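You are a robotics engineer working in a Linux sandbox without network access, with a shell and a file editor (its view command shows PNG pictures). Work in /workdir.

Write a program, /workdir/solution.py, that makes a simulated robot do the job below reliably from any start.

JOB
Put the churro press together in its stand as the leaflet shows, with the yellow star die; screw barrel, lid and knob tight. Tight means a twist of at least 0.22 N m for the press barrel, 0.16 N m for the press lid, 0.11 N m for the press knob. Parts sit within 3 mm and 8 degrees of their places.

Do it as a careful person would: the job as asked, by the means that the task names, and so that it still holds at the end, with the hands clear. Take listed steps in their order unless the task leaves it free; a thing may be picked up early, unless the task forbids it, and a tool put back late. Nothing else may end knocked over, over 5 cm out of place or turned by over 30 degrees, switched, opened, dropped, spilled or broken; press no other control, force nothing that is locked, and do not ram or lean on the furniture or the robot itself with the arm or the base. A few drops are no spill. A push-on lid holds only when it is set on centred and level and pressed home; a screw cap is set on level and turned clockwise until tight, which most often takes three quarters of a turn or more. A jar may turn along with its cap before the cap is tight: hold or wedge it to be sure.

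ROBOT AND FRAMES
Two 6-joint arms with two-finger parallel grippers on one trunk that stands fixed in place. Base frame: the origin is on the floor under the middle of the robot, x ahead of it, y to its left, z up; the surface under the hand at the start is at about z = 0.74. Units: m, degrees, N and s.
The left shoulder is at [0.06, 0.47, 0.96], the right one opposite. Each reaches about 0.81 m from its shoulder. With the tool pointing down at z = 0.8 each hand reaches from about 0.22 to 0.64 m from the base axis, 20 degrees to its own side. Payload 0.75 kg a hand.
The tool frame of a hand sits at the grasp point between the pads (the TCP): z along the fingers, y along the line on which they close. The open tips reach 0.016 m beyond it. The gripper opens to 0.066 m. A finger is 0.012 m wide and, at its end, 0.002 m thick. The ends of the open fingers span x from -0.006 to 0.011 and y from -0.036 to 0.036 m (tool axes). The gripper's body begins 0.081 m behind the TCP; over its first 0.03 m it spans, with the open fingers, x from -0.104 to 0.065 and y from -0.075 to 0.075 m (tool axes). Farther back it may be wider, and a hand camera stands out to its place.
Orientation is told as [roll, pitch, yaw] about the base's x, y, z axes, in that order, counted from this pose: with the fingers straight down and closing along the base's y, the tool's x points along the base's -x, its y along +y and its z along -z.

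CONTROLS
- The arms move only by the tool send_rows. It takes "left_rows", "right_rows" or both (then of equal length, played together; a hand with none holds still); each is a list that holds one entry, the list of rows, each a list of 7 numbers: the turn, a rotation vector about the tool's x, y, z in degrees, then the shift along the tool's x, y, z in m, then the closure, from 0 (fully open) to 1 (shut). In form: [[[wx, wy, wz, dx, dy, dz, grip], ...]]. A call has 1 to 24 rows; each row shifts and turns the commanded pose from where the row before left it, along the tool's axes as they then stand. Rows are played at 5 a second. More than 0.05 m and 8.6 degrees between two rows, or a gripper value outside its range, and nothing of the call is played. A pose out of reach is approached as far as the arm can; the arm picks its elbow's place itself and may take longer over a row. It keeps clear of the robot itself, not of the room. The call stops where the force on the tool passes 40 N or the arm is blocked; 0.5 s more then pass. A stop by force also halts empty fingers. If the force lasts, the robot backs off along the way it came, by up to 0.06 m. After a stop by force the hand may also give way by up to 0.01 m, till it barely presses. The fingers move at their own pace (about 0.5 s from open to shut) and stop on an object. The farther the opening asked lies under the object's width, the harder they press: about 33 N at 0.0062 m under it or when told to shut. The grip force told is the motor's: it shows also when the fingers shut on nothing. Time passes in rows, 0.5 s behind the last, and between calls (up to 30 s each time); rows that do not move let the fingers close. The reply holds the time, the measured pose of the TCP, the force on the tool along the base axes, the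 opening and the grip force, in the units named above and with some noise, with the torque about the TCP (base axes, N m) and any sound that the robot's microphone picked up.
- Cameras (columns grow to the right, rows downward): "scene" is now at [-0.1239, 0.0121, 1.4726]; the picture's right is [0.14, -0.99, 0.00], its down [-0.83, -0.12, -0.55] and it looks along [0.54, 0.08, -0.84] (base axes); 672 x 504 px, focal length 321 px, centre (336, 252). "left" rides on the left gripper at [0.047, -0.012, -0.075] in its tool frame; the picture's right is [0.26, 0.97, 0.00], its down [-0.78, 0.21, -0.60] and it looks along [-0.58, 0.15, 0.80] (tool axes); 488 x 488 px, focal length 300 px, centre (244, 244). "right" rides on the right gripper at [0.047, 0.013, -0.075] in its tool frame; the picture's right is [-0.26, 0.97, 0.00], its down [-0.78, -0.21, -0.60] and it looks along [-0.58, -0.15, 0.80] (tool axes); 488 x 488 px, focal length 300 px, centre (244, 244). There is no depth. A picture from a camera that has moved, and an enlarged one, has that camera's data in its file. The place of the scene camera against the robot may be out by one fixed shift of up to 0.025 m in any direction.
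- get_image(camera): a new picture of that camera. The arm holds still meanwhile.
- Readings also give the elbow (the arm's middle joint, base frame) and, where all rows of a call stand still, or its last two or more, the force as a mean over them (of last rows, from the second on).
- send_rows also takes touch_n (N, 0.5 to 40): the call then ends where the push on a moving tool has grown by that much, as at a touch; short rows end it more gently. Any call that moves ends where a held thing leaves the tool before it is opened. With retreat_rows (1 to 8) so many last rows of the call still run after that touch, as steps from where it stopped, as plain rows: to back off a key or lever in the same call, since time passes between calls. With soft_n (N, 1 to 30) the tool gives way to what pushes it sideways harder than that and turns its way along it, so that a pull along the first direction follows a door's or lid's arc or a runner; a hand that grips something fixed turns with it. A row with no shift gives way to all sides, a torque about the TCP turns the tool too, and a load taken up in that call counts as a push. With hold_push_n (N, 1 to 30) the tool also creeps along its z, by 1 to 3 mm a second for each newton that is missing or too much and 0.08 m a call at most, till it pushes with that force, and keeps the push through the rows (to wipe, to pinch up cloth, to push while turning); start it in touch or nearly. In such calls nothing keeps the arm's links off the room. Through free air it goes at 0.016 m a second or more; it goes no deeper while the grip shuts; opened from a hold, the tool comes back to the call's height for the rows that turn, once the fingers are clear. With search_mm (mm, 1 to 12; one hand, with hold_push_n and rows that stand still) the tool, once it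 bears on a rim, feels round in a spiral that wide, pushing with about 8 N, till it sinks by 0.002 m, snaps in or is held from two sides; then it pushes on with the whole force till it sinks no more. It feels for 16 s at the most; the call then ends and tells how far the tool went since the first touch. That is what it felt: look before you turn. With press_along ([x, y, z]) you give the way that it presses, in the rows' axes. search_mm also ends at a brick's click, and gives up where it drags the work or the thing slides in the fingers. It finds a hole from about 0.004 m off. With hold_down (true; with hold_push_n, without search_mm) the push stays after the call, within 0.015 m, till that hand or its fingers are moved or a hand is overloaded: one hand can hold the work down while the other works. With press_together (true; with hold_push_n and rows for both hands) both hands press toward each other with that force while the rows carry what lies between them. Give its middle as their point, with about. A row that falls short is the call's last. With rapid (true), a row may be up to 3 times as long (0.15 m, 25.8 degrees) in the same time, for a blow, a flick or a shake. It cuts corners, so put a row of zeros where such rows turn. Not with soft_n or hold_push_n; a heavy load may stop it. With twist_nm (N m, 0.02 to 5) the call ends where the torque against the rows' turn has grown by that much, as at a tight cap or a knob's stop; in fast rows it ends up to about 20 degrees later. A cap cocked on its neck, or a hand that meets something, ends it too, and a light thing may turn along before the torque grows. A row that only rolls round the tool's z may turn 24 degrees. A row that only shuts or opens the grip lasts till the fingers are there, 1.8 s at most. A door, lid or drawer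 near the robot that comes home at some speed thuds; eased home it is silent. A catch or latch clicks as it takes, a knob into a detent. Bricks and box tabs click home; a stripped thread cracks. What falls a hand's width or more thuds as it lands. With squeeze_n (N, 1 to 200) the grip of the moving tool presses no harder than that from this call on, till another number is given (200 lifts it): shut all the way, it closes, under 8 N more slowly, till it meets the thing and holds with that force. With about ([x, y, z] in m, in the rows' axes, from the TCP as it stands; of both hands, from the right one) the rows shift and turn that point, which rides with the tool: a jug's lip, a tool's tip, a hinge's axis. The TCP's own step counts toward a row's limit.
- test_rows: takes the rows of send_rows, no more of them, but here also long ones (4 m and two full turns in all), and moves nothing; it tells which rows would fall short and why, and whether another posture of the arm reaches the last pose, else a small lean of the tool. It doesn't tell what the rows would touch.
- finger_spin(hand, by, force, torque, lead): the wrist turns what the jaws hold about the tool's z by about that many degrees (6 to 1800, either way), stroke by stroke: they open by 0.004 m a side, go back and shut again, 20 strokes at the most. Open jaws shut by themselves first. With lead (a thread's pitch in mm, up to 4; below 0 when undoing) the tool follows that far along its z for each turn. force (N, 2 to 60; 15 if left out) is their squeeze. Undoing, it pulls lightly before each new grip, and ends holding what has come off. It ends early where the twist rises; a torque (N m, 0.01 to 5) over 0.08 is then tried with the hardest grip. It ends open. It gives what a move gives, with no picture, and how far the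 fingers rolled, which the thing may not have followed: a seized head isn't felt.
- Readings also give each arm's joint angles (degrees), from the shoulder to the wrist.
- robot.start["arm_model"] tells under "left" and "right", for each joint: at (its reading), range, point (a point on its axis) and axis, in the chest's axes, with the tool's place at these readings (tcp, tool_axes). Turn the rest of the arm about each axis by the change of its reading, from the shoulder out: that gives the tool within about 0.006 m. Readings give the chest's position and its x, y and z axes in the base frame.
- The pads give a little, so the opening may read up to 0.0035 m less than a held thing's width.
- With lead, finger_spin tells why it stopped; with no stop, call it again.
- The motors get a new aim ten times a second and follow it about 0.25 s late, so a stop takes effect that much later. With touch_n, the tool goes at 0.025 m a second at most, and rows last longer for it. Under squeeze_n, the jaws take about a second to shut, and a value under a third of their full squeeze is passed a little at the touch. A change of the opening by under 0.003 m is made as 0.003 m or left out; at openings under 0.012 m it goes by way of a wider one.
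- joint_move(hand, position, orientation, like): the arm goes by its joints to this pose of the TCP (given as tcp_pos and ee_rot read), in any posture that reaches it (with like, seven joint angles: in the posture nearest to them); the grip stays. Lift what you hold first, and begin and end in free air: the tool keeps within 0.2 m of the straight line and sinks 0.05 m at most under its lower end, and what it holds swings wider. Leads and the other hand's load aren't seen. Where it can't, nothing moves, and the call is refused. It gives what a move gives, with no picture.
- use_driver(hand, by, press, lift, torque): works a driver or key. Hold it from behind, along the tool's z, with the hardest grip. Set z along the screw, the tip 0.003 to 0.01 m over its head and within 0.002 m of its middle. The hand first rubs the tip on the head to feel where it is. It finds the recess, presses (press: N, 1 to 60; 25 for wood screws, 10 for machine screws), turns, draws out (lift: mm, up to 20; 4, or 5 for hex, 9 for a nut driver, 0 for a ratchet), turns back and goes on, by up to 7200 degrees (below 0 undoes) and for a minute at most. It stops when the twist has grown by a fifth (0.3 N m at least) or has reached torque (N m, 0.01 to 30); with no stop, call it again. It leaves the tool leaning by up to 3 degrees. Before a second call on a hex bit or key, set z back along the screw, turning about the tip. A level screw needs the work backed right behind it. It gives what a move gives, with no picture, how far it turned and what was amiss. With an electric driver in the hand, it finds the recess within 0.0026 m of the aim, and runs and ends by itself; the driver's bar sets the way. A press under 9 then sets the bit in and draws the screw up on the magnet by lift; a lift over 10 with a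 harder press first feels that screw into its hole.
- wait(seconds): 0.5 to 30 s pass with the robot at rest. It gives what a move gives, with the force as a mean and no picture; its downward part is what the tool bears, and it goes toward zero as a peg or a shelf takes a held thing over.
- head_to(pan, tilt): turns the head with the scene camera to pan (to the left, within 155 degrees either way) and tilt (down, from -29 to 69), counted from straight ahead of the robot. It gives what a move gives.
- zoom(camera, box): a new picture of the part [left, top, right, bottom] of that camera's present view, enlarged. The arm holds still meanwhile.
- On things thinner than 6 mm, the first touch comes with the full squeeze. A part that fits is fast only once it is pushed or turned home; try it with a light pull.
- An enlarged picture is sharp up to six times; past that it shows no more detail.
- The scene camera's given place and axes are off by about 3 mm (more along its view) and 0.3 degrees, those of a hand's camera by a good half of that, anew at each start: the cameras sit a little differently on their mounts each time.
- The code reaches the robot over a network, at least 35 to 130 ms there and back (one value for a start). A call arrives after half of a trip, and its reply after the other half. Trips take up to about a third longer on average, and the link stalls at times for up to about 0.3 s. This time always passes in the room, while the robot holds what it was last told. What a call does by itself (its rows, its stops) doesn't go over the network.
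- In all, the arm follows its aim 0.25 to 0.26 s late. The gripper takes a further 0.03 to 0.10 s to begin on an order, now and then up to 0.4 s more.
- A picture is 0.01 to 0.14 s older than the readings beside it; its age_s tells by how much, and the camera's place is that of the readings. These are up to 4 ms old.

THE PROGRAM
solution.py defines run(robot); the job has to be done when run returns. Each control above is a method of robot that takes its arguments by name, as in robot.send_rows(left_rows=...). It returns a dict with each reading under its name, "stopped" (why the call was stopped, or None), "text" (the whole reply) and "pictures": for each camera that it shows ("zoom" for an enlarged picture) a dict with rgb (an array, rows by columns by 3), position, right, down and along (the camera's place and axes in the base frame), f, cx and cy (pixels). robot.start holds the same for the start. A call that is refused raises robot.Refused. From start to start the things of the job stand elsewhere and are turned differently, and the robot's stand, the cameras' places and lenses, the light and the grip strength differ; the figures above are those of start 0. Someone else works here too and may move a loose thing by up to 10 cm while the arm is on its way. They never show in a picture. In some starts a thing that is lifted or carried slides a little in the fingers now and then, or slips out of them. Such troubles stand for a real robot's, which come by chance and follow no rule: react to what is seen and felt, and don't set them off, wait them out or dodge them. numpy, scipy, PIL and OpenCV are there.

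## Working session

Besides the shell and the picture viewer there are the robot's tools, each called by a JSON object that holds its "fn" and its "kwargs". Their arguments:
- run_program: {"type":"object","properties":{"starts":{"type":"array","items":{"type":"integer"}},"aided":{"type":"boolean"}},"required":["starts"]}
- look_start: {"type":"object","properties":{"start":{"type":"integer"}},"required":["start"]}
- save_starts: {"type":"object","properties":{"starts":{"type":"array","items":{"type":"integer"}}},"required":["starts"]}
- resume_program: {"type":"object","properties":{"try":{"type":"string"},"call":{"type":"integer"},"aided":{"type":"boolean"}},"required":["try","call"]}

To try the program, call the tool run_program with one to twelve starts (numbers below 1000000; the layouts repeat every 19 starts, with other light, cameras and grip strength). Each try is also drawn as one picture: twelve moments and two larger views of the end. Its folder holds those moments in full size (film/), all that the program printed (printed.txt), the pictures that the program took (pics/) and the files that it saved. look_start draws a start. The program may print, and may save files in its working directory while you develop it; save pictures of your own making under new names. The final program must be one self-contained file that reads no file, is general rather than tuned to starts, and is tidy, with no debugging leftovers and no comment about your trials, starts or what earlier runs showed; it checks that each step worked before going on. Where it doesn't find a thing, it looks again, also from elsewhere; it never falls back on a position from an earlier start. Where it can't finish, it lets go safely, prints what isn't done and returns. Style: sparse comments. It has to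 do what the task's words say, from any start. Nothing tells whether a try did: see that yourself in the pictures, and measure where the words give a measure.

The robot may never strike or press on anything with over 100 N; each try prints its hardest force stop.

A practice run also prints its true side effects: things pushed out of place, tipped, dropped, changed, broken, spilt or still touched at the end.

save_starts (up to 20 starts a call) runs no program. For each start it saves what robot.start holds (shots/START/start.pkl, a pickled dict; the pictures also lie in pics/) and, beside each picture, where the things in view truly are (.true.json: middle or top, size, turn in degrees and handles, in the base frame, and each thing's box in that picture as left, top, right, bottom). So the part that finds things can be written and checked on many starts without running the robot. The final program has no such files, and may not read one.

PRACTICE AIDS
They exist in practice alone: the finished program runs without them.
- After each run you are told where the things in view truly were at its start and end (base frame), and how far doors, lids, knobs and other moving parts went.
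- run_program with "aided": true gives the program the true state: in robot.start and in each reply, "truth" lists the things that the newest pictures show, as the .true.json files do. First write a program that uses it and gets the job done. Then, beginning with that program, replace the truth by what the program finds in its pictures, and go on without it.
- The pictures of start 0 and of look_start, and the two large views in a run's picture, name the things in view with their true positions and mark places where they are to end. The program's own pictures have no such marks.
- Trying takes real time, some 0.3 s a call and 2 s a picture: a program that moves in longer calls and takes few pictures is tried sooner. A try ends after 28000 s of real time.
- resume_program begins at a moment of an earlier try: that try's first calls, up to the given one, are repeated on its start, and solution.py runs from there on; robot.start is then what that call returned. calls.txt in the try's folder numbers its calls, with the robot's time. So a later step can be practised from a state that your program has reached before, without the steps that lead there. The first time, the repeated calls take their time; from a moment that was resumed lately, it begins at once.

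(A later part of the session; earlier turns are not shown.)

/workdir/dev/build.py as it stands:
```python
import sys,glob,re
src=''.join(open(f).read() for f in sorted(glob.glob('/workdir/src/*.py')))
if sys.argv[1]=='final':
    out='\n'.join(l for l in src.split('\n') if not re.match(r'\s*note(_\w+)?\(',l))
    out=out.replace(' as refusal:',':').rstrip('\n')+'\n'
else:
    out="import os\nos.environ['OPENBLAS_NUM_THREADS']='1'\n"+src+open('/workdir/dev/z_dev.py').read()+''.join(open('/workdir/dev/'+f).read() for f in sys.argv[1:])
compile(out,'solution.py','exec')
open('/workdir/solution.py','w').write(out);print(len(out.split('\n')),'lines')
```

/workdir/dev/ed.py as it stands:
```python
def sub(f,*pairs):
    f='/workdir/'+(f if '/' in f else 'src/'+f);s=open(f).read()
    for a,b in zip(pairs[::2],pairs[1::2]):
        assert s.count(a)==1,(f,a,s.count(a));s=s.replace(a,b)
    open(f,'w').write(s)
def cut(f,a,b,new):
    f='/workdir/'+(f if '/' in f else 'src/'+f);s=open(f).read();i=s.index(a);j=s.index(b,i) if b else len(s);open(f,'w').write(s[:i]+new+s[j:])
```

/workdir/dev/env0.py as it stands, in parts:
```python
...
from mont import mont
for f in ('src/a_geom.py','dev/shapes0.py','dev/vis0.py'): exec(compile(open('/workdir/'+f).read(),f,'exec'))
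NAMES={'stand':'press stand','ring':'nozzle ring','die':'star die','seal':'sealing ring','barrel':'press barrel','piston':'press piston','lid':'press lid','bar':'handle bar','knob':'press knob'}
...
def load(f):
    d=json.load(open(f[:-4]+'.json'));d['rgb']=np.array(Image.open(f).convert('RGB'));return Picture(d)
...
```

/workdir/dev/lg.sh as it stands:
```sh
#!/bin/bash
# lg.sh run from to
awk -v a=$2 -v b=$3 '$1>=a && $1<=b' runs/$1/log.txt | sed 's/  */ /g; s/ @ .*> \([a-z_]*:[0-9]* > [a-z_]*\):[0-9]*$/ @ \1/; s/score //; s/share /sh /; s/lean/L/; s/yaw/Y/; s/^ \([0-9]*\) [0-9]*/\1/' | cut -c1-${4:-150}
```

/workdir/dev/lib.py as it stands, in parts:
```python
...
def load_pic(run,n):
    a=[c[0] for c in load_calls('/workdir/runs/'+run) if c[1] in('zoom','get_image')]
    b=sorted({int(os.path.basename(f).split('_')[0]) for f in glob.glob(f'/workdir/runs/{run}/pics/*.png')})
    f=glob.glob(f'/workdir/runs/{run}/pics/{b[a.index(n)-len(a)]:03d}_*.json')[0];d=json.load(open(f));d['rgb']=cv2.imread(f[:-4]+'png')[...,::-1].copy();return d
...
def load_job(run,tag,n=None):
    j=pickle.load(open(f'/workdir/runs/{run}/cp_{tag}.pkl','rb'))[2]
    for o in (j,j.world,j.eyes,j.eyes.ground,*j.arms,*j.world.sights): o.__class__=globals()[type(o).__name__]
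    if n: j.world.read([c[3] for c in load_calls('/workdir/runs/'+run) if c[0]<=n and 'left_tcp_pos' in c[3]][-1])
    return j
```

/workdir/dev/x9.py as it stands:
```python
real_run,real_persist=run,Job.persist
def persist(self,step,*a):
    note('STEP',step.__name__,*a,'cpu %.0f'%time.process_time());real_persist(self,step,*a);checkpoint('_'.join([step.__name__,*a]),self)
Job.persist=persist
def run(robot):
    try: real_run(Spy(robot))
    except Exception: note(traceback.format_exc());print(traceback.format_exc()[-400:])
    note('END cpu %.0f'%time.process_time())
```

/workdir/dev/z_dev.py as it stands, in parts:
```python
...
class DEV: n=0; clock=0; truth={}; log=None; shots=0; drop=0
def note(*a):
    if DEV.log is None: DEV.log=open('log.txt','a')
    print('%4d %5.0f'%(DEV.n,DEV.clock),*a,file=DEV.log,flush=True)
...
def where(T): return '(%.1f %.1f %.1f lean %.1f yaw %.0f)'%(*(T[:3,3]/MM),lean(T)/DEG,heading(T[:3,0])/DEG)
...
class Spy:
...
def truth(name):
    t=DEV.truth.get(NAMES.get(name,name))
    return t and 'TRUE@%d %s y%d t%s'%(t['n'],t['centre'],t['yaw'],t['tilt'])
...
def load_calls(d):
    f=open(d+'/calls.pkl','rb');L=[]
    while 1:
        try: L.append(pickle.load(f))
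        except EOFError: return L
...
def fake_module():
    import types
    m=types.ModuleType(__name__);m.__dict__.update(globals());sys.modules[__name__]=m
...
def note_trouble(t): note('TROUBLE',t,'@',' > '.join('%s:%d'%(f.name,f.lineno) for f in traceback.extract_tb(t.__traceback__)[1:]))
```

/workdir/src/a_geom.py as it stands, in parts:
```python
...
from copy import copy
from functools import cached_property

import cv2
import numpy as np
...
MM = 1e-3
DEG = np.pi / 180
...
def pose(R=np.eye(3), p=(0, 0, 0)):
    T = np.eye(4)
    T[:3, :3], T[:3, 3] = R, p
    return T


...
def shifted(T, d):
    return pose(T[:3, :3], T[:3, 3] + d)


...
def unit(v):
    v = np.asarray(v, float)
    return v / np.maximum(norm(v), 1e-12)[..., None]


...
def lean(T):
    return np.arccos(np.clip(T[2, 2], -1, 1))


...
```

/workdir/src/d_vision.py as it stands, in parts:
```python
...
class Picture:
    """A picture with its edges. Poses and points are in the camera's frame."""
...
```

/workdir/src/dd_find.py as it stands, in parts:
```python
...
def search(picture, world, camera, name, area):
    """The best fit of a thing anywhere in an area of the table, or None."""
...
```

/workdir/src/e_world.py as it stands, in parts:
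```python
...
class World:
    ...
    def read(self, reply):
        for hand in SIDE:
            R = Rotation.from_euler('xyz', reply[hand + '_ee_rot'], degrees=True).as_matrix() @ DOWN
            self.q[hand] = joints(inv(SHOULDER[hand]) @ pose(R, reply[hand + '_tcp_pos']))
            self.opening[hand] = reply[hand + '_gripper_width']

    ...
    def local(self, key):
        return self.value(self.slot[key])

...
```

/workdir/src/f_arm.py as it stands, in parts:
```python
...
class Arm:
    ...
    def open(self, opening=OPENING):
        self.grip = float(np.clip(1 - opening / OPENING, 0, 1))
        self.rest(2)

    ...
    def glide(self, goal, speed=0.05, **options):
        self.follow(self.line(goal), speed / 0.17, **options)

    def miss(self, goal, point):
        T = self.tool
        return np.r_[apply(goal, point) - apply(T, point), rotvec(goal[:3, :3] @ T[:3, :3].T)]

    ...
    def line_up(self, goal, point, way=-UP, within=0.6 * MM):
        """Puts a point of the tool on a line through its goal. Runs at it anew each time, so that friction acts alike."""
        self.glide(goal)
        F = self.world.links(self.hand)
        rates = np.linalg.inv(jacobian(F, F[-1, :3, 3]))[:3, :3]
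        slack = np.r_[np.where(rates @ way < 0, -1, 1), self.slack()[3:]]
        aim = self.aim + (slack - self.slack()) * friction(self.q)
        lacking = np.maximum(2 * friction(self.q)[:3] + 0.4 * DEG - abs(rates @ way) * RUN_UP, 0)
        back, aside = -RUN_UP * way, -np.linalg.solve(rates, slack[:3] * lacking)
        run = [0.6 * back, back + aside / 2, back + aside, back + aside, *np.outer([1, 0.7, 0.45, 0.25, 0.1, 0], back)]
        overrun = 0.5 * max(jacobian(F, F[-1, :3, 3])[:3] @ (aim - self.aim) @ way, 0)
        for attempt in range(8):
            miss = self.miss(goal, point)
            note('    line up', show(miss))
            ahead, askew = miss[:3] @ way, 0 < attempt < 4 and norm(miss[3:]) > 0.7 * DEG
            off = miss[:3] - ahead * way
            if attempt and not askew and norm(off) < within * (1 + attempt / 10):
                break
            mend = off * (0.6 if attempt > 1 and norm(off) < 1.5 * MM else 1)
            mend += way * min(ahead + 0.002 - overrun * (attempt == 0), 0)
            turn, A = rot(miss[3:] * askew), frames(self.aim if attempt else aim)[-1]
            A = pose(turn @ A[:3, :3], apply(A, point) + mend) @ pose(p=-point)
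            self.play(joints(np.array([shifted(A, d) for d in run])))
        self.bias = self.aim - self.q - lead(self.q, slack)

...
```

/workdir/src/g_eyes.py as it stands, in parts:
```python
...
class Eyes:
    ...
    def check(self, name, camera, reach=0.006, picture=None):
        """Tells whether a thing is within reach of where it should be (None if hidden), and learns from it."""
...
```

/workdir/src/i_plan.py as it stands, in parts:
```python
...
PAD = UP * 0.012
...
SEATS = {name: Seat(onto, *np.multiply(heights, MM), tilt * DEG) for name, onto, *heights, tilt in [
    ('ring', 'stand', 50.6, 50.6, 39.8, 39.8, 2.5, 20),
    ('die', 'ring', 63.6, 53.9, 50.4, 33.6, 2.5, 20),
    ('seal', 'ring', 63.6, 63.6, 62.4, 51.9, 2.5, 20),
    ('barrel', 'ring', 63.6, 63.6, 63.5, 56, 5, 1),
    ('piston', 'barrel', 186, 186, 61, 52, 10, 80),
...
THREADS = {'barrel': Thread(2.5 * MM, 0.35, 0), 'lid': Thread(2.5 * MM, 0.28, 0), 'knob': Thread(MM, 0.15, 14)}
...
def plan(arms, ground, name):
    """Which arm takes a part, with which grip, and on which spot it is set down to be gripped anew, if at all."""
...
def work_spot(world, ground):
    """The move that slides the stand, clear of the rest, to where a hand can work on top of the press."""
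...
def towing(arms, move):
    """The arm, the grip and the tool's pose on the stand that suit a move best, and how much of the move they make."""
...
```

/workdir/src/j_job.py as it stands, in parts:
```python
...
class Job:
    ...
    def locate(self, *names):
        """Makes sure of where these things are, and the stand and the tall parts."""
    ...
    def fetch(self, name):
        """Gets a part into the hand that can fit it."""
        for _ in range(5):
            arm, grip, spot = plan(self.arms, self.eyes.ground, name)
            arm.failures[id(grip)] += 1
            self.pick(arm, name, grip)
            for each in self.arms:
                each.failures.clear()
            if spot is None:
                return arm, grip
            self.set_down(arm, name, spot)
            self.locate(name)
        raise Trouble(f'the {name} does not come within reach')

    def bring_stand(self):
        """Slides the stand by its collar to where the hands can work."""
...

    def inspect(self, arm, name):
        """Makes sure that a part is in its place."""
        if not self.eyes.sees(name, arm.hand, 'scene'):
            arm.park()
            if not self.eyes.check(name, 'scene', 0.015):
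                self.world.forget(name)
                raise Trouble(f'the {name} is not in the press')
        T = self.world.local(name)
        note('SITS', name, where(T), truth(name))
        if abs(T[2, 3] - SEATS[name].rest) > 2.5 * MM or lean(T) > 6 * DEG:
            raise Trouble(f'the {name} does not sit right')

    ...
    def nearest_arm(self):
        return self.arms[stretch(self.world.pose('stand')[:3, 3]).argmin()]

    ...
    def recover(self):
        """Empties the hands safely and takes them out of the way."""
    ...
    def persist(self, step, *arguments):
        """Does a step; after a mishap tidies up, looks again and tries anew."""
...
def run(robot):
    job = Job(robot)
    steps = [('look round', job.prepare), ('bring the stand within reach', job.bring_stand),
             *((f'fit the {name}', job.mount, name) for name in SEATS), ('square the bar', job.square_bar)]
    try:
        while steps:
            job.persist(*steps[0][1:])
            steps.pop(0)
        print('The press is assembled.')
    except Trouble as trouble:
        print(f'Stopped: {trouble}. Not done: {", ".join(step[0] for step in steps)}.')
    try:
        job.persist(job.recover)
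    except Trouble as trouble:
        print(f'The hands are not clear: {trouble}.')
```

```bash
cd /workdir && for r in "898 906" "923 932" "949 958" "976 989"; do dev/lg.sh 029_start112 $r 100; done; for r in "998 1007" "1025 1034"; do dev/lg.sh 029_start104 $r 100; done;  dev/lg.sh 029_start104 985 996 130
```

```text
898 line up [ 0.29 0.59 1.45 -0.01 -0.46 0.02]
899 lower [ 0.76 0.65 0.17 -0.08 -0.58 0.03] pushed 0.0 [1.9, -1.5, 6.9]
900 lower [ 0.86 0.44 -9.13 -0.08 -0.58 0.04] pushed 0.0 [2.5, -2.6, 7.2]
901 lower [ 1.37 0.09 -7.53 -0.18 -0.60 0.05] pushed 0.0 [2.5, -2.9, 6.7]
902 lower [ 1.16 0.44 -7.53 -0.08 -0.58 0.05] pushed 1.5 [1.6, -2.4, 7.4]
903 lower [ 0.71 0.88 -5.55 -0.01 -0.46 0.06] pushed 0.4 [1.9, -1.9, 7.5]
904 lower [-0.75 0.51 -5.16 0.06 -0.34 0.06] pushed 1.4 [3.0, -3.6, 10.5]
905 lower [-1.06 0.85 -5.16 0.16 -0.32 0.06] pushed 2.9 [6.5, -5.7, 14.9]
906 lower [-1.22 0.99 -5.07 0.23 -0.20 0.07] pushed 4.3 [9.9, -9.5, 19.6]
906 SUNK knob left 4.1 (0.3 -2.3 248.1 L 0.3 Y 105)
923 line up [-0.07 0.42 1.74 -0.23 -0.58 0.02]
924 lower [ 0.13 0.21 -0.06 -0.23 -0.58 0.02] pushed 0.0 [2.0, -2.6, 8.0]
925 lower [ 0.44 -0.24 -10.36 -0.33 -0.60 0.03] pushed 0.0 [2.0, -2.9, 6.9]
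926 lower [ 0.33 0.11 -9.56 -0.23 -0.58 0.03] pushed 0.5 [3.2, -1.2, 6.9]
927 lower [-0.16 0.41 -7.66 -0.23 -0.58 -0.06] pushed 0.0 [1.7, -1.3, 5.8]
928 lower [ 0.15 0.16 -5.86 -0.32 -0.60 -0.06] pushed 0.0 [2.3, -2.4, 7.3]
929 lower [-0.11 0.50 -5.07 -0.25 -0.48 -0.05] pushed 0.5 [8.1, -7.0, 14.6]
930 lower [-0.57 0.98 -5.09 -0.08 -0.34 -0.04] pushed 2.0 [10.8, -8.7, 17.3]
931 lower [-0.54 0.76 -5.00 0.09 -0.19 -0.04] pushed 3.4 [10.3, -8.8, 18.9]
932 lower [-0.56 0.63 -5.03 0.24 0.05 -0.03] pushed 4.9 [10.1, -9.1, 20.0]
932 SUNK knob left 4.0 (-0.3 -1.9 248.0 L 0.3 Y 105)
949 line up [ 0.40 0.38 2.21 0.17 -0.04 0.23]
950 lower [ 0.19 0.42 -0.49 0.26 -0.02 0.24] pushed 0.1 [2.7, -2.3, 7.8]
951 lower [-0.07 0.76 -12.00 0.34 0.10 0.24] pushed 0.9 [2.5, -1.4, 7.8]
952 lower [ 0.60 0.07 -9.29 0.17 -0.04 0.25] pushed 0.0 [2.7, -3.3, 6.9]
953 lower [ 0.60 0.07 -7.59 0.17 -0.04 0.26] pushed 0.0 [3.6, -3.4, 6.2]
954 lower [ 0.25 0.30 -7.30 0.24 0.08 0.26] pushed 1.1 [1.7, -2.7, 6.8]
955 lower [ 0.05 0.30 -6.00 0.24 0.08 0.16] pushed 0.9 [1.9, -1.7, 7.2]
956 lower [ 0.04 0.45 -5.20 0.34 0.10 0.17] pushed 1.4 [3.8, -3.9, 10.9]
957 lower [-0.87 1.03 -5.03 0.49 0.34 0.17] pushed 2.7 [10.2, -8.4, 19.3]
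958 lower [-0.73 0.76 -5.04 0.56 0.46 0.18] pushed 4.2 [9.6, -9.0, 18.4]
958 SUNK knob left 4.0 (-0.0 -2.5 248.1 L 0.7 Y 105)
976 line up [-0.42 0.24 3.90 -0.03 0.09 0.14]
977 lower [-0.22 0.13 -10.50 -0.03 0.09 0.14] pushed 0.0 [4.5, -3.5, 6.9]
978 lower [-0.52 0.03 -9.10 -0.03 0.09 0.15] pushed 0.0 [3.8, -3.3, 7.2]
979 lower [ 0.14 -0.21 -7.29 -0.10 -0.03 0.05] pushed 0.0 [4.2, -4.6, 6.3]
980 lower [-0.32 0.13 -7.00 -0.02 0.09 0.06] pushed 1.1 [4.7, -2.5, 6.7]
981 lower [ 0.34 -0.22 -4.59 -0.10 -0.03 0.06] pushed 0.0 [4.6, -2.8, 5.9]
982 lower [-0.02 0.02 -4.10 -0.02 0.09 0.07] pushed 0.9 [2.8, -3.0, 6.5]
983 lower [-0.27 -0.04 -3.21 0.05 0.21 0.07] pushed 1.2 [2.5, -1.6, 7.0]
984 lower [-0.61 -0.50 -1.32 -0.07 0.28 0.08] pushed 0.3 [3.9, -2.2, 6.5]
985 lower [-0.72 -0.36 -0.92 0.03 0.30 0.08] pushed 1.1 [5.8, -4.4, 11.2]
986 lower [-0.97 0.09 -0.84 0.10 0.42 0.08] pushed 1.9 [7.1, -6.0, 13.9]
987 lower [-1.03 0.22 -0.85 0.18 0.54 0.09] pushed 2.7 [10.2, -9.2, 16.9]
988 lower [-1.04 0.37 -0.85 0.28 0.57 0.09] pushed 3.5 [10.1, -8.1, 16.4]
989 lower [-0.95 0.41 -0.75 0.37 0.59 0.09] pushed 4.3 [10.1, -8.0, 18.2]
989 SUNK knob left -0.2 (0.6 -1.2 243.8 L 0.7 Y 105)
998 line up [-0.42 0.55 -0.63 0.04 0.04 0.09]
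999 lower [ 0.08 0.35 -0.53 0.04 0.04 0.05] pushed 0.0 [2.5, -4.2, 7.7]
1000 1311 lower [-0.13 0.65 -12.03 0.04 0.04 0.05] pushed 0.8 [2.7, -4.6, 7.4]
1001 1312 lower [-0.13 0.16 -9.53 0.04 0.05 0.02] pushed 0.0 [2.6, -5.2, 6.9]
1002 1313 lower [ 0.42 0.01 -7.54 -0.07 -0.05 0.01] pushed 0.0 [3.3, -4.8, 6.6]
1003 1314 lower [ 0.53 -0.63 -5.73 -0.17 -0.05 -0.00] pushed 0.0 [3.9, -7.1, 7.3]
1004 1314 lower [ 0.32 -0.37 -5.14 -0.06 -0.05 0.09] pushed 0.7 [3.0, -4.3, 7.2]
1005 1315 lower [-0.19 0.61 -4.92 0.14 0.15 0.07] pushed 1.9 [5.9, -7.3, 11.1]
1006 1316 lower [-0.65 1.11 -4.92 0.34 0.25 0.06] pushed 3.4 [7.3, -12.2, 16.9]
1007 1317 lower [-0.71 1.15 -4.91 0.44 0.35 0.05] pushed 4.9 [9.0, -11.6, 17.4]
1007 1317 SUNK knob left 3.9 (-2.7 -0.0 247.9 L 0.6 Y -165)
1025 1342 line up [-1.56 -1.11 1.74 -0.04 0.01 -0.04]
1026 1345 line up [ 0.65 0.26 1.64 -0.05 0.01 0.06]
1027 1346 lower [ 0.74 0.71 0.03 0.05 0.01 0.04] pushed 0.0 [1.7, -3.1, 7.6]
1028 1346 lower [ 0.39 0.80 -10.95 0.05 0.11 0.02] pushed 0.2 [0.9, -2.5, 7.3]
1029 1347 lower [ 0.74 0.26 -8.86 -0.05 0.01 0.01] pushed 0.0 [1.6, -4.1, 7.1]
1030 1348 lower [-0.37 0.52 -7.17 0.05 0.01 -0.10] pushed 0.0 [1.6, -3.5, 7.2]
1031 1348 lower [-0.38 0.13 -5.07 0.05 0.01 -0.12] pushed 0.0 [5.8, -9.6, 13.5]
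1032 1349 lower [-0.83 0.47 -5.06 0.15 0.11 -0.13] pushed 1.5 [8.5, -11.0, 17.1]
1033 1350 lower [-0.83 0.37 -5.04 0.35 0.31 -0.15] pushed 3.0 [7.8, -12.8, 17.3]
1034 1351 lower [-0.89 0.47 -5.04 0.55 0.41 -0.16] pushed 4.5 [6.8, -12.1, 18.9]
1034 1351 SUNK knob left 4.0 (-1.9 -0.2 248.0 L 0.7 Y -165)
985 see knob left 0.97 sh 0.64 chi 0.8 [-0.09 -0.09 0.34 -0.70 -0.15 -0.00] (270.1 -0.8 776.5 L 0.9 Y 120)
985 in hand knob 28.3 (0.4 -0.1 -28.6 L 0.3 Y -165) TRUE@985 [0.272, 0.002, 0.79] y163 t0
985 ROUTE relaxed 0.6 0
987 travel left [ -55. 8. 87. 3. 85. -144.] miss [ 0.97 0.93 1.16 -0.19 -1.59 0.68]
988 see stand scene 0.97 sh 0.53 chi 0.0 [-0.02 -0.01 0.08 0.05 -0.01 -0.00] (321.1 130.2 740.1 L 0.1 Y 88)
989 see stand left 0.88 sh 0.24 chi 0.7 [-0.15 0.24 -0.26 -0.05 -0.07 -0.04] (321.0 130.4 739.8 L 0.1 Y 88)
990 see piston scene 0.93 sh 0.14 chi 1.4 [-0.16 0.35 -0.18 -0.24 -0.13 -0.00] (321.3 129.9 793.3 L 0.4 Y 134)
991 see piston left 0.91 sh 0.14 chi 1.1 [ 0.08 0.91 1.05 0.04 0.04 0.01] (321.6 130.6 794.5 L 0.4 Y 134)
992 see knob scene 0.94 sh 0.39 chi 4.0 [ 0.59 0.18 0.18 0.74 -0.97 -0.01] (293.3 148.3 997.7 L 1.2 Y -77)
993 see knob left 0.98 sh 0.65 chi 0.1 [-0.05 0.05 -0.11 0.03 0.04 0.00] (292.9 148.2 997.6 L 0.7 Y -77)
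993 in hand knob 28.3 (0.5 -0.2 -28.4 L 0.7 Y -165) TRUE@993 [0.294, 0.151, 1.011] y-34 t1
995 line up [-6.23 0.79 8.98 0.26 0.15 -0.10]
996 line up [ 2.98 -2.52 -1.91 -0.59 -0.67 -0.47]
```

```bash
cd /workdir && dev/lg.sh 029_start104 618 665 130 | grep -vE "see (tray|second|green|white|piston h|die h|bar|knob|stand)" | cut -c1-130 | head -60; dev/lg.sh 029_start104 862 876 110 | grep -E "line|lower"
```

```text
619 see lid right 0.86 sh 0.90 chi 0.3 [-0.27 -0.29 0.16 0.04 -0.01 -0.00] (472.3 -172.1 781.3 L 0.7 Y 0)
619 in hand lid 54.7 (1.4 -0.0 -17.4 L 0.3 Y -45) TRUE@619 [0.475, -0.17, 0.792] y-132 t1
620 travel right [65. 43. 76. 3. 60. 5.] miss [-0.28 -0.01 0.57 0.26 -0.25 -0.57]
621 see lid scene 0.74 sh 0.17 chi 0.6 [-0.13 0.01 0.04 -0.37 0.36 -0.00] (272.3 -4.1 772.5 L 0.9 Y 15)
622 see lid right 0.83 sh 0.90 chi 0.2 [-0.06 -0.04 0.09 0.11 -0.02 -0.00] (272.3 -4.1 772.6 L 0.4 Y 15)
623 line up [ 0.59 1.84 1.90 0.31 -0.15 -0.25]
624 line up [-0.60 0.72 -0.02 0.33 0.09 -0.24]
625 lower [-0.08 1.30 -13.42 0.50 -0.02 -0.24] pushed 0.0 [-1.3, -2.8, 4.8]
626 lower [ 0.42 2.55 -10.35 0.89 -0.14 -0.23] pushed 0.0 [-7.1, -15.0, 3.8]
627 lower [ 0.23 2.20 -7.85 0.98 -0.20 -0.23] pushed 0.0 [-6.5, -14.8, 4.2]
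628 lower [ 0.55 1.23 -7.62 0.76 -0.18 -0.24] pushed 1.2 [-3.1, -6.5, 3.9]
629 lower [ 0.34 0.70 -7.61 0.67 -0.13 -0.24] pushed 2.7 [-3.2, -7.2, 4.7]
630 lower [ 0.55 1.02 -5.51 0.67 -0.14 -0.25] pushed 1.5 [-6.2, -15.8, 5.6]
631 lower [ 0.24 0.38 -5.60 0.58 -0.08 -0.26] pushed 3.0 [-7.0, -15.5, 8.2]
631 LANDED 0.6
634 SET DOWN lid (271.8 -1.4 740.0 L 0.0 Y 15) TRUE@634 [0.273, 0.002, 0.751] y-116 t0
635 travel right [ -5. -22. 108. -0. 94. -5.] miss [-0.6 0.37 -0.66 -0.02 0.49 -0.71]
641 see lid scene 0.96 sh 1.00 chi 0.4 [-0.11 1.52 0.54 -0.15 0.03 0.01] (271.7 0.1 740.5 L 0.2 Y 15)
641 PLAN lid left tilt 0 cost 1.0 (direct 1.0, first 0.4 last 0.6) 0
644 travel left [-66. 44. 74. 3. 62. 8.] miss [ 0.37 1.04 -0.42 0.17 -0.16 0.38]
645 see lid left 0.85 sh 1.00 chi 2.4 [-0.20 0.41 0.16 0.00 -0.01 0.00] (271.7 0.0 740.2 L 0.1 Y 15)
645 PICK lid (271.8 -0.2 740.0 L 0.0 Y 15) TRUE@645 [0.273, 0.002, 0.751] y-116 t0
647 line up [-4.70 -1.05 6.61 -0.44 -0.08 -0.04]
648 line up [ 2.41 -4.85 8.99 -1.45 -1.00 -0.41]
649 line up [ 1.15 0.58 3.91 -0.18 0.00 0.05]
650 lower [ 0.40 0.40 -11.29 0.01 0.06 0.03] pushed 2.5 [0.9, -6.7, 4.1]
651 lower [-0.14 0.32 -9.28 0.11 0.10 0.02] pushed 3.3 [0.2, -2.8, 5.4]
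652 lower [-0.38 1.25 -9.18 0.31 0.16 0.21] pushed 6.7 [-0.5, -1.1, 11.6]
652 TROUBLE something is in the way of the left hand @ take_hold:1569 > seize
656 travel left [ 4. -22. 109. 0. 93. 5.] miss [-0.28 0.5 0.51 0.08 -1.22 -0.18]
662 see lid scene 0.95 sh 1.00 chi 491.5 [-4.29 0.84 -1.99 -0.15 -0.38 0.01] (267.5 0.6 738.0 L 0.4 Y 15)
662 PLAN lid left tilt 0 cost 2.1 (direct 2.1, first 0.5 last 0.6) 0
665 travel left [-67. 44. 74. 3. 61. -23.] miss [ 0.18 1.67 -1.05 0.03 -0.14 0.09]
866 line up [-0.58 1.57 5.26 0.61 -0.31 0.07]
867 line up [-1.42 0.04 -9.33 0.93 -0.31 0.32]
868 line up [-0.04 -0.37 -5.69 0.14 -0.19 -0.12]
869 lower [ 0.28 0.05 -4.91 0.13 -0.19 -0.16] pushed 0.0 [4.3, 5.7, 5.8]
870 lower [ 0.88 0.41 0.65 0.22 -0.29 -0.16] pushed 0.0 [4.8, 5.9, 6.0]
871 lower [ 1.31 0.46 -9.08 0.31 -0.30 -0.17] pushed 0.0 [5.5, 6.8, 5.7]
872 lower [ 1.44 0.22 -8.76 0.21 -0.29 -0.18] pushed 1.1 [4.3, 6.6, 5.3]
873 lower [ 1.36 -0.02 -8.93 0.12 -0.21 -0.33] pushed 2.6 [3.3, 5.0, 5.7]
874 lower [ 1.49 -0.07 -9.02 0.02 -0.20 -0.33] pushed 4.1 [-1.5, -3.6, 1.6]
875 lower [ 1.41 -0.51 -9.30 -0.07 -0.12 -0.38] pushed 5.6 [-0.1, 0.4, 4.0]
876 lower [ 1.96 -0.54 -8.18 -0.17 -0.12 -0.49] pushed 5.6 [2.1, 3.9, 5.9]
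```

```bash
cd /workdir && export OPENBLAS_NUM_THREADS=1 && cat > dev/v7.py <<'E'
import glob,re,numpy as np
np.set_printoptions(precision=2,suppress=True,linewidth=200)
for d in sorted(glob.glob('runs/029_start*'))[::1]:
    M={'left':[],'right':[]};Z=[]
    for l in open(d+'/log.txt'):
        m=re.search(r'travel (\w+) \[(.*)\] miss \[(.*)\]',l)
        if m:
            q=np.array(m[2].split(),float)
            if q[1]>0: M[m[1]].append(np.array(m[3].split(),float))
        m=re.search(r'line up \[(.*)\]',l)
        if m: Z.append(float(m[1].split()[2]))
    if len(Z)>30: print(d[5:],*[(h[0],np.mean(M[h],0)[[1,2,4]],np.std(M[h],0)[[1,2,4]]) for h in M],'low: %.1f %.1f'%(np.percentile(Z,90),max(Z)))
E
python3 dev/v7.py | sed 's/array//g'
```

```text
029_start100 ('l', ([ 0.02,  0.51, -0.38]), ([0.27, 0.77, 0.62])) ('r', ([ 0.24,  0.09, -0.09]), ([0.13, 0.21, 0.22])) low: 4.0 10.3
029_start102 ('l', ([ 0.06,  0.32, -0.21]), ([0.29, 0.71, 0.56])) ('r', ([ 0.09,  0.26, -0.07]), ([0.3 , 0.5 , 0.35])) low: 3.7 10.5
029_start104 ('l', ([ 0.47, -0.  , -0.24]), ([0.45, 0.49, 0.6 ])) ('r', ([0.21, 0.01, 0.03]), ([0.28, 0.38, 0.36])) low: 5.2 13.7
029_start108 ('l', ([ 0.41,  0.02, -0.16]), ([0.35, 0.46, 0.46])) ('r', ([ 0.14, -0.1 ,  0.15]), ([0.25, 0.35, 0.32])) low: 4.6 12.7
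029_start112 ('l', ([ 0.1 ,  0.35, -0.38]), ([0.3 , 0.55, 0.59])) ('r', ([ 0.3 ,  0.09, -0.07]), ([0.36, 0.27, 0.28])) low: 5.0 10.3
029_start96 ('l', ([ 0.31,  0.07, -0.15]), ([0.26, 0.41, 0.34])) ('r', ([ 0.56,  0.33, -0.07]), ([0.51, 0.59, 0.35])) low: 7.2 15.6
029_start97 ('l', ([ 0.53, -0.32,  0.1 ]), ([0.3 , 0.44, 0.27])) ('r', ([ 0.38,  0.22, -0.25]), ([0.35, 0.69, 0.58])) low: 5.6 10.6
029_start99 ('l', ([ 0.24,  0.08, -0.1 ]), ([0.38, 0.35, 0.42])) ('r', ([ 0.31, -0.12,  0.29]), ([0.29, 0.32, 0.27])) low: 4.3 9.3
```

```bash
cd /workdir && export OPENBLAS_NUM_THREADS=1 && cat > dev/v8.py <<'E'
import glob,re,sys,numpy as np,collections
np.set_printoptions(precision=1,suppress=True,linewidth=200)
R=collections.defaultdict(list)
for d in sorted(glob.glob('runs/%s_start*'%sys.argv[1])):
    seq=[]
    for l in open(d+'/log.txt'):
        m=re.search(r'line up \[(.*)\]',l)
        if m: seq.append(np.array(m[1].split(),float))
        m=re.search(r'(CLOSED|SUNK|LANDED|TROUBLE) (\w*)',l)
        if m and seq:
            R[m[1]].append((seq,d[-6:]+':'+l.split()[0]+m[2]));seq=[]
for k,L in R.items():
    print(k,len(L),'tries',np.bincount([len(s) for s,_ in L]))
    for i in (0,1,2,-1):
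        A=np.array([s[i] for s,_ in L if len(s)>i])
        if len(A): print('  ',i,'z',np.percentile(A[:,2],[0,10,50,90,97,100]),'xy',np.percentile(np.hypot(*A[:,:2].T),[50,90,100]))
    print([t for s,t in L if max(x[2] for x in s)>(8 if k=='CLOSED' else 11)])
E
python3 dev/v8.py 029
```

```text
CLOSED 253 tries [  0   0 100 115  28   8   0   2]
   0 z [-3.8 -0.7  1.6  6.  10.3 15.6] xy [1.5 2.9 7.5]
   1 z [-7.6 -4.2  0.8  4.4  7.7 12.4] xy [1.4 3.4 8.2]
   2 z [-7.8 -5.6  0.8  3.2  5.1 10.5] xy [0.9 1.9 3.1]
   -1 z [-8.9 -4.8  0.5  2.6  3.7  4.9] xy [0.8 1.3 2.2]
['art100:651bar', 'art100:748knob', 'art102:879knob', 'art104:676lid', 'art104:983knob', 'art108:476piston', 'art108:752bar', 'art108:855knob', 'art112:769bar', 'art112:883knob', 'tart96:325barrel', 'tart96:537piston', 'tart96:617lid', 'tart96:819bar', 'tart97:905bar', 'tart99:842knob']
SUNK 77 tries [ 0  0  6 27 20 19  2  2  1]
   0 z [-3.6 -0.6  2.5  7.9  9.9 11.3] xy [1.3 2.8 6.3]
   1 z [-9.8 -3.1  1.9  4.4  5.8  6.5] xy [1.8 3.5 4.9]
   2 z [-7.1 -2.2  1.3  2.9  4.4  5.2] xy [0.8 1.4 2. ]
   -1 z [-8.6 -2.8  1.1  2.6  3.7  5.2] xy [0.5 0.7 0.9]
['tart96:854bar']
LANDED 25 tries [ 0  0 14  9  2]
   0 z [-1.   0.4  2.3  5.8  7.9  9.4] xy [2.4 4.3 5.4]
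   1 z [-1.  -0.2  2.4  4.7  7.   8.3] xy [1.8 3.8 4.3]
   2 z [ 0.6  2.   4.   6.6  9.7 10.9] xy [1.2 2.1 2.4]
   -1 z [-1.  -0.2  2.1  4.1  5.   6.3] xy [1.2 1.9 2.2]
[]
TROUBLE 2 tries [0 1 0 1]
   0 z [2.7 3.1 4.6 6.2 6.5 6.6] xy [3.  4.5 4.8]
   1 z [9. 9. 9. 9. 9. 9.] xy [5.4 5.4 5.4]
   2 z [3.9 3.9 3.9 3.9 3.9 3.9] xy [1.3 1.3 1.3]
   -1 z [2.7 2.8 3.3 3.8 3.9 3.9] xy [1.3 1.3 1.3]
[]
```

```bash
cd /workdir && export OPENBLAS_NUM_THREADS=1 && cat > /tmp/e.py <<'E'
exec(open('dev/ed.py').read())
sub('a_geom.py',"from functools import cached_property\n","from functools import cached_property\nfrom itertools import product\n")
sub('f_arm.py',"""        self.glide(goal)
        F = self.world.links""","""        self.glide(shifted(goal, -way * np.clip(0.3 * self.miss(goal, point)[:3] @ way, 0, 0.008)))
        F = self.world.links""",
"mend += way * min(ahead + 0.002 - overrun * (attempt == 0), 0)","mend += way * (min(ahead + 0.002, 0) if attempt else ahead - overrun)")
sub('j_job.py',"""        T = self.world.local(name)
        note('SITS', name, where(T), truth(name))
        if abs(T[2, 3] - SEATS[name].rest) > 2.5 * MM or lean(T) > 6 * DEG:
""","""        note('SITS', name, where(self.world.local(name)), truth(name))
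        if not self.sits(name, 2.5 * MM):
""","""    def inspect(self, arm, name):
""","""    def sits(self, name, within):
        T = self.world.local(name)
        return self.world.holder[name] == 'stand' and abs(T[2, 3] - SEATS[name].rest) < within and lean(T) < 6 * DEG

    def inspect(self, arm, name):
""","""        self.locate(name)
        arm = self.nearest_arm()
        if world.holder[name] != 'stand':
""","""        if 'stand' not in world.holder.values():
            self.bring_stand()
        self.locate(name)
        arm = self.nearest_arm()
        if world.holder[name]:
            self.eyes.check(name, 'scene')
        if not self.sits(name, 0.012 if name in THREADS else 0.003):
""","""('look round', job.prepare), ('bring the stand within reach', job.bring_stand),
             *((f'fit the {name}', job.mount, name) for name in SEATS), ('square the bar', job.square_bar)]""",
"""('look round', job.prepare), *((f'fit the {name}', job.mount, name) for name in SEATS),
             ('square the bar', job.square_bar)]""")
E
python3 /tmp/e.py; cat > dev/v9.py <<'E'
exec(open('/workdir/dev/lib.py').read())
for run in ['029_start106','029_start103','029_start101','029_start97','029_start110','029_start112','028_start71','028_start58','028_start72','029_start96','029_start104']:
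    j=load_job(run,'prepare');move=work_spot(j.world,j.eyes.ground)
    for a in j.arms: a.failures=Counter()
    t=time.process_time();a,g,G,leg=towing(j.arms,move);S=j.world.pose('stand')
    print('       ',run,'off %.0f'%np.degrees(np.arccos(unit((S@G@[*PAD,1]-S[:,3])[:2])@unit(move[:2]))),'%.1f s'%(time.process_time()-t))
run='029_start110'
j=load_job(run,'mount_die');os.chdir('/tmp')
for n in (276,277):
    w,cam,name=pickle.load(open(f'/workdir/runs/{run}/bad_{n:04d}.pkl','rb'));w.__class__=World;j.eyes.world=w
    t=time.process_time();print(j.eyes.check(name,cam,picture=Picture(load_pic(run,n))),where(w.local(name)),time.process_time()-t)
    if n==276:
        print(j.eyes.check(name,'scene',picture=Picture(load_pic(run,277))),where(w.local(name)))
        w.read([c[3] for c in load_calls('/workdir/runs/'+run) if c[0]<=281 and 'left_tcp_pos' in c[3]][-1])
        for a in j.arms: a.world=w
        plan(j.arms,j.eyes.ground,name)
E
python3 dev/v9.py
```

```text
   0     0 TOW left tilt 50 cost 6.6 [-259.28   61.84   -0.01] 70 [-36.  54.  69. -61.  29.  86.]
        029_start106 off 33 0.1 s
   0     0 TOW left tilt 50 cost 3.9 [-258.55   43.     -0.01] 70 [-34.  48.  83. -78.  31. 104.]
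        029_start103 off 24 0.2 s
   0     0 TOW left tilt 30 cost 4.0 [-248.8    20.28   -0.  ] 70 [-42.  46.  76. -13.  32.  23.]
        029_start101 off 40 0.2 s
   0     0 TOW right tilt 30 cost 4.3 [-202.02  -31.23    0.  ] 70 [49. 46. 75.  7. 30. -8.]
        029_start97 off 44 0.2 s
   0     0 TOW left tilt 30 cost 1.9 [-156.58  -58.82   -0.01] 120 [-54.  43.  81.   3.  28.  -4.]
        029_start110 off 17 0.2 s
   0     0 TOW left tilt 30 cost 0.9 [-150.85   50.09   -0.01] 159 [-28.  42.  82. -38.  48. -93.]
        029_start112 off 18 0.2 s
   0     0 TOW right tilt 30 cost 3.6 [-195.18  -35.69    0.  ] 70 [ 48.  44.  78.  17.  30. -24.]
        028_start71 off 38 0.2 s
   0     0 TOW left tilt 30 cost 3.4 [-181.56   55.24   -0.  ] 70 [-48.  41.  86. -19.  26.  33.]
        028_start58 off 41 0.2 s
   0     0 TOW left tilt 40 cost 4.3 [-219.23  -52.81   -0.  ] 120 [-49.  48.  76.  -4.  18.   5.]
        028_start72 off 26 0.2 s
   0     0 TOW left tilt 30 cost 3.7 [-244.82   28.92   -0.  ] 70 [-40.  46.  75. -25.  34.  46.]
        029_start96 off 27 0.2 s
   0     0 TOW left tilt 0 cost 0.2 [-88.78  32.44  -0.  ] 95 [-49.  37.  86.   3.  56.  74.]
        029_start104 off 14 0.2 s
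   0     0    variants 0.33 -> 0.92 share 0.92
   0     0   see seal   left  score 0.92 share 0.92 chi 581.6 [ 0.33 -2.42  7.04 -19.87 -6.05  0.01] (279.3 -63.9 799.0 lean 20.8 yaw 38)
True (-2.4 0.1 58.9 lean 20.8 yaw -61) 0.4705067220000001
   0     0   see seal   scene score 0.78 share 0.44 chi   0.8 [ 0.19 -0.03  0.22  0.08  0.08 -0.27] (279.5 -64.0 799.2 lean 20.7 yaw 38)
True (-2.5 0.0 59.2 lean 20.7 yaw -62)
   0     0 PLAN seal right tilt 0 cost 0.9 (direct 0.9, first 0.4 last 0.4) 0
   0     0    variants 0.62 -> 0.79 share 0.45
   0     0   see seal   scene score 0.79 share 0.45 chi 306.8 [ 0.48 -2.44  7.23 -19.54 -5.55 -0.06] (279.5 -64.0 799.2 lean 20.3 yaw 38)
True (-2.5 -0.1 59.1 lean 20.3 yaw -61) 0.4082470340000004
```

```bash
cd /workdir && cat > dev/x14.py <<'E'
def revive(robot,run,tag,world=None):
    fake_module();n,DEV.truth,job=pickle.load(open(f'/workdir/runs/{run}/cp_{tag}.pkl','rb'))
    w=pickle.load(open(f'/workdir/runs/{run}/{world}.pkl','rb'))[0] if world else job.world
    for o in (job,job.eyes,*job.arms): o.robot,o.world=robot,w
    w.read(robot.start)
    for a in job.arms: a.reply,a.aim,a.lost=robot.start,a.q,True
    return job
def run(robot):
    robot=Spy(robot);job=revive(robot,'029_start110','mount_die','bad_0276')
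    try:
        try: job.inspect(job.arms[0],'seal')
        except Trouble as t: note_trouble(t)
        job.recover()
        job.persist(job.mount,'seal')
    except Exception: note(traceback.format_exc());print(traceback.format_exc()[-400:])
E
python3 dev/build.py x14.py; sed -n 274,279p runs/029_start110/calls.txt | cut -c1-150
```

```text
2019 lines
274 437.9 s send_rows
275 439.1 s send_rows
276 439.2 s zoom
277 439.4 s zoom
278 440.5 s send_rows
279 441.5 s send_rows
```

{"fn": "resume_program", "kwargs": {"try": "029_start110", "call": 275, "aided": true}}

```text
start 110: the program ran to its end; ended at 489 s after 45 calls; force stops 0; side effects: none; picture: runs/030_start110/film.png
truly, at the start (base frame, m): press stand middle [0.504, 0.001, 0.765], turned -81.0 degrees; nozzle ring middle [0.494, 0.212, 0.758], turned 95.0 degrees; star die middle [0.385, 0.23, 0.758], turned -90.0 degrees; sealing ring middle [0.475, 0.279, 0.756], turned -90.0 degrees; press piston middle [0.51, -0.424, 0.838], turned 179.0 degrees; handle bar middle [0.388, -0.21, 0.754], turned -90.0 degrees; press barrel middle [0.469, -0.174, 0.768], turned -148.0 degrees; press lid middle [0.371, -0.432, 0.751], turned -16.0 degrees; press knob middle [0.278, -0.313, 0.753], turned 152.0 degrees; flat die middle [0.384, 0.15, 0.758], turned -90.0 degrees; barrel tray middle [0.438, -0.25, 0.749], turned -90.0 degrees; nozzle tray middle [0.43, 0.229, 0.749], turned -90.0 degrees; round die middle [0.385, 0.31, 0.758], turned -90.0 degrees
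truly, at the end (base frame, m): press stand middle [0.28, -0.06, 0.765], turned -80.0 degrees; nozzle ring middle [0.279, -0.06, 0.792], turned -80.0 degrees; star die middle [0.28, -0.06, 0.783], turned -116.0 degrees; sealing ring middle [0.28, -0.061, 0.794], turned -57.0 degrees; press piston middle [0.51, -0.424, 0.838], turned 179.0 degrees; handle bar middle [0.388, -0.21, 0.754], turned -90.0 degrees; press barrel middle [0.469, -0.174, 0.768], turned -158.0 degrees; press lid middle [0.371, -0.432, 0.751], turned -16.0 degrees; press knob middle [0.278, -0.313, 0.753], turned 152.0 degrees; round die middle [0.385, 0.31, 0.758], turned -90.0 degrees; barrel tray middle [0.438, -0.25, 0.749], turned -90.0 degrees; nozzle tray middle [0.429, 0.23, 0.749], turned -90.0 degrees
Trying again: the right arm was stopped.
```

```bash
cd /workdir && dev/lg.sh 030_start110 0 50 190 | grep -vE "see (tray|second|green|white|piston|die h|bar|knob|stand|lid)"
```

```text
1 variants 0.32 -> 0.94 sh 0.94
1 see seal left 0.94 sh 0.94 chi 593.5 [ 0.65 -2.42 6.90 -19.87 -6.12 0.02] (279.6 -63.9 798.8 L 20.8 Y 38)
2 see seal scene 0.75 sh 0.44 chi 0.2 [ 0.03 -0.11 0.14 -0.00 0.06 -0.31] (279.7 -64.1 799.0 L 20.8 Y 38)
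2 SITS seal (-2.5 -0.2 58.9 L 20.8 Y -61) TRUE@2 [0.28, -0.061, 0.801] y-58 t21
2 TROUBLE the seal does not sit right @ inspect:1744
5 regained [-0.01 1.3 0.27 0.02 0.14 -0.01]
6 travel left [ 5. -22. 109. -0. 94. 5.] miss [ 0.15 0.13 0.09 -0.18 -0. 0.04]
13 see seal scene 0.87 sh 0.80 chi 0.0 [ 0.06 -0.02 -0.17 0.04 0.03 -0.07] (279.7 -64.0 798.8 L 20.7 Y 38)
13 PLAN seal right tilt 0 cost 0.9 (direct 0.9, first 0.4 last 0.4) 0
15 regained [-0.04 0.42 0.36 0.11 -0.09 -0.03]
17 travel right [ 70. 38. 73. -13. 84. -74.] miss [-0.01 -0.14 0.51 0.03 -0.26 0.15]
18 see seal right 0.96 sh 0.94 chi 0.7 [-0.10 -0.22 -0.05 -0.08 0.01 -0.14] (279.5 -64.2 798.9 L 20.8 Y 38)
18 PICK seal (279.6 -64.0 799.0 L 20.8 Y 38) TRUE@18 [0.28, -0.061, 0.801] y-58 t21
20 line up [ 1.21 -3.60 -6.79 0.00 -0.12 0.04]
21 line up [-0.17 0.30 0.95 0.35 -0.10 -0.07]
22 lower [ 0.02 -0.60 -2.13 0.35 -0.10 -0.06] pushed 0.0 [1.3, 4.6, 5.2]
23 lower [-0.27 -0.21 -0.51 0.22 -0.13 -0.09] pushed 0.0 [0.1, 4.5, 5.8]
24 lower [ 0.03 -1.23 -1.51 0.22 -0.13 -0.09] pushed 0.0 [1.2, 5.7, 5.4]
25 lower [-0.36 0.31 0.16 0.35 -0.09 -0.06] pushed 0.0 [1.3, 4.7, 4.6]
26 CLOSED seal 4.3 8.5 [ 1.82 2.57 1.27 0.82 -0.25 0.28]
27 STOP right stopped in row 4 (right hand): the held thing left the tool; the commanded pose is now the measured one right joints allow a turn about the tool's z of: [240.0, -100.0] | stopp
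28 regained [ 0.02 1.09 0.39 -0.06 0.1 0.06]
28 TROUBLE the right arm was stopped @ follow:987 > play
35 travel right [ -5. -22. 108. -0. 94. -5.] miss [ 0.03 0.27 -0.26 -0.01 0.08 0.13]
42 see seal scene 1.00 sh 0.39 chi 1.9 [ 0.31 -1.41 -0.18 0.41 0.69 0.00] (279.3 -62.9 791.7 L 0.8 Y 99)
43 see seal scene 1.00 sh 0.47 chi 0.1 [ 0.26 -0.13 -0.45 -0.07 0.21 0.00] (279.1 -62.9 792.1 L 0.8 Y 99)
44 hidden seal right
45 see seal scene 1.00 sh 0.48 chi 0.0 [ 0.23 -0.09 -0.40 -0.06 0.10 0.00] (279.1 -62.9 792.1 L 0.8 Y 99)
45 SITS seal (-1.3 0.3 52.5 L 0.8 Y -0) TRUE@45 [0.28, -0.061, 0.794] y-57 t0
```

```bash
cd /workdir && python3 dev/build.py x9.py
```

```text
2012 lines
```

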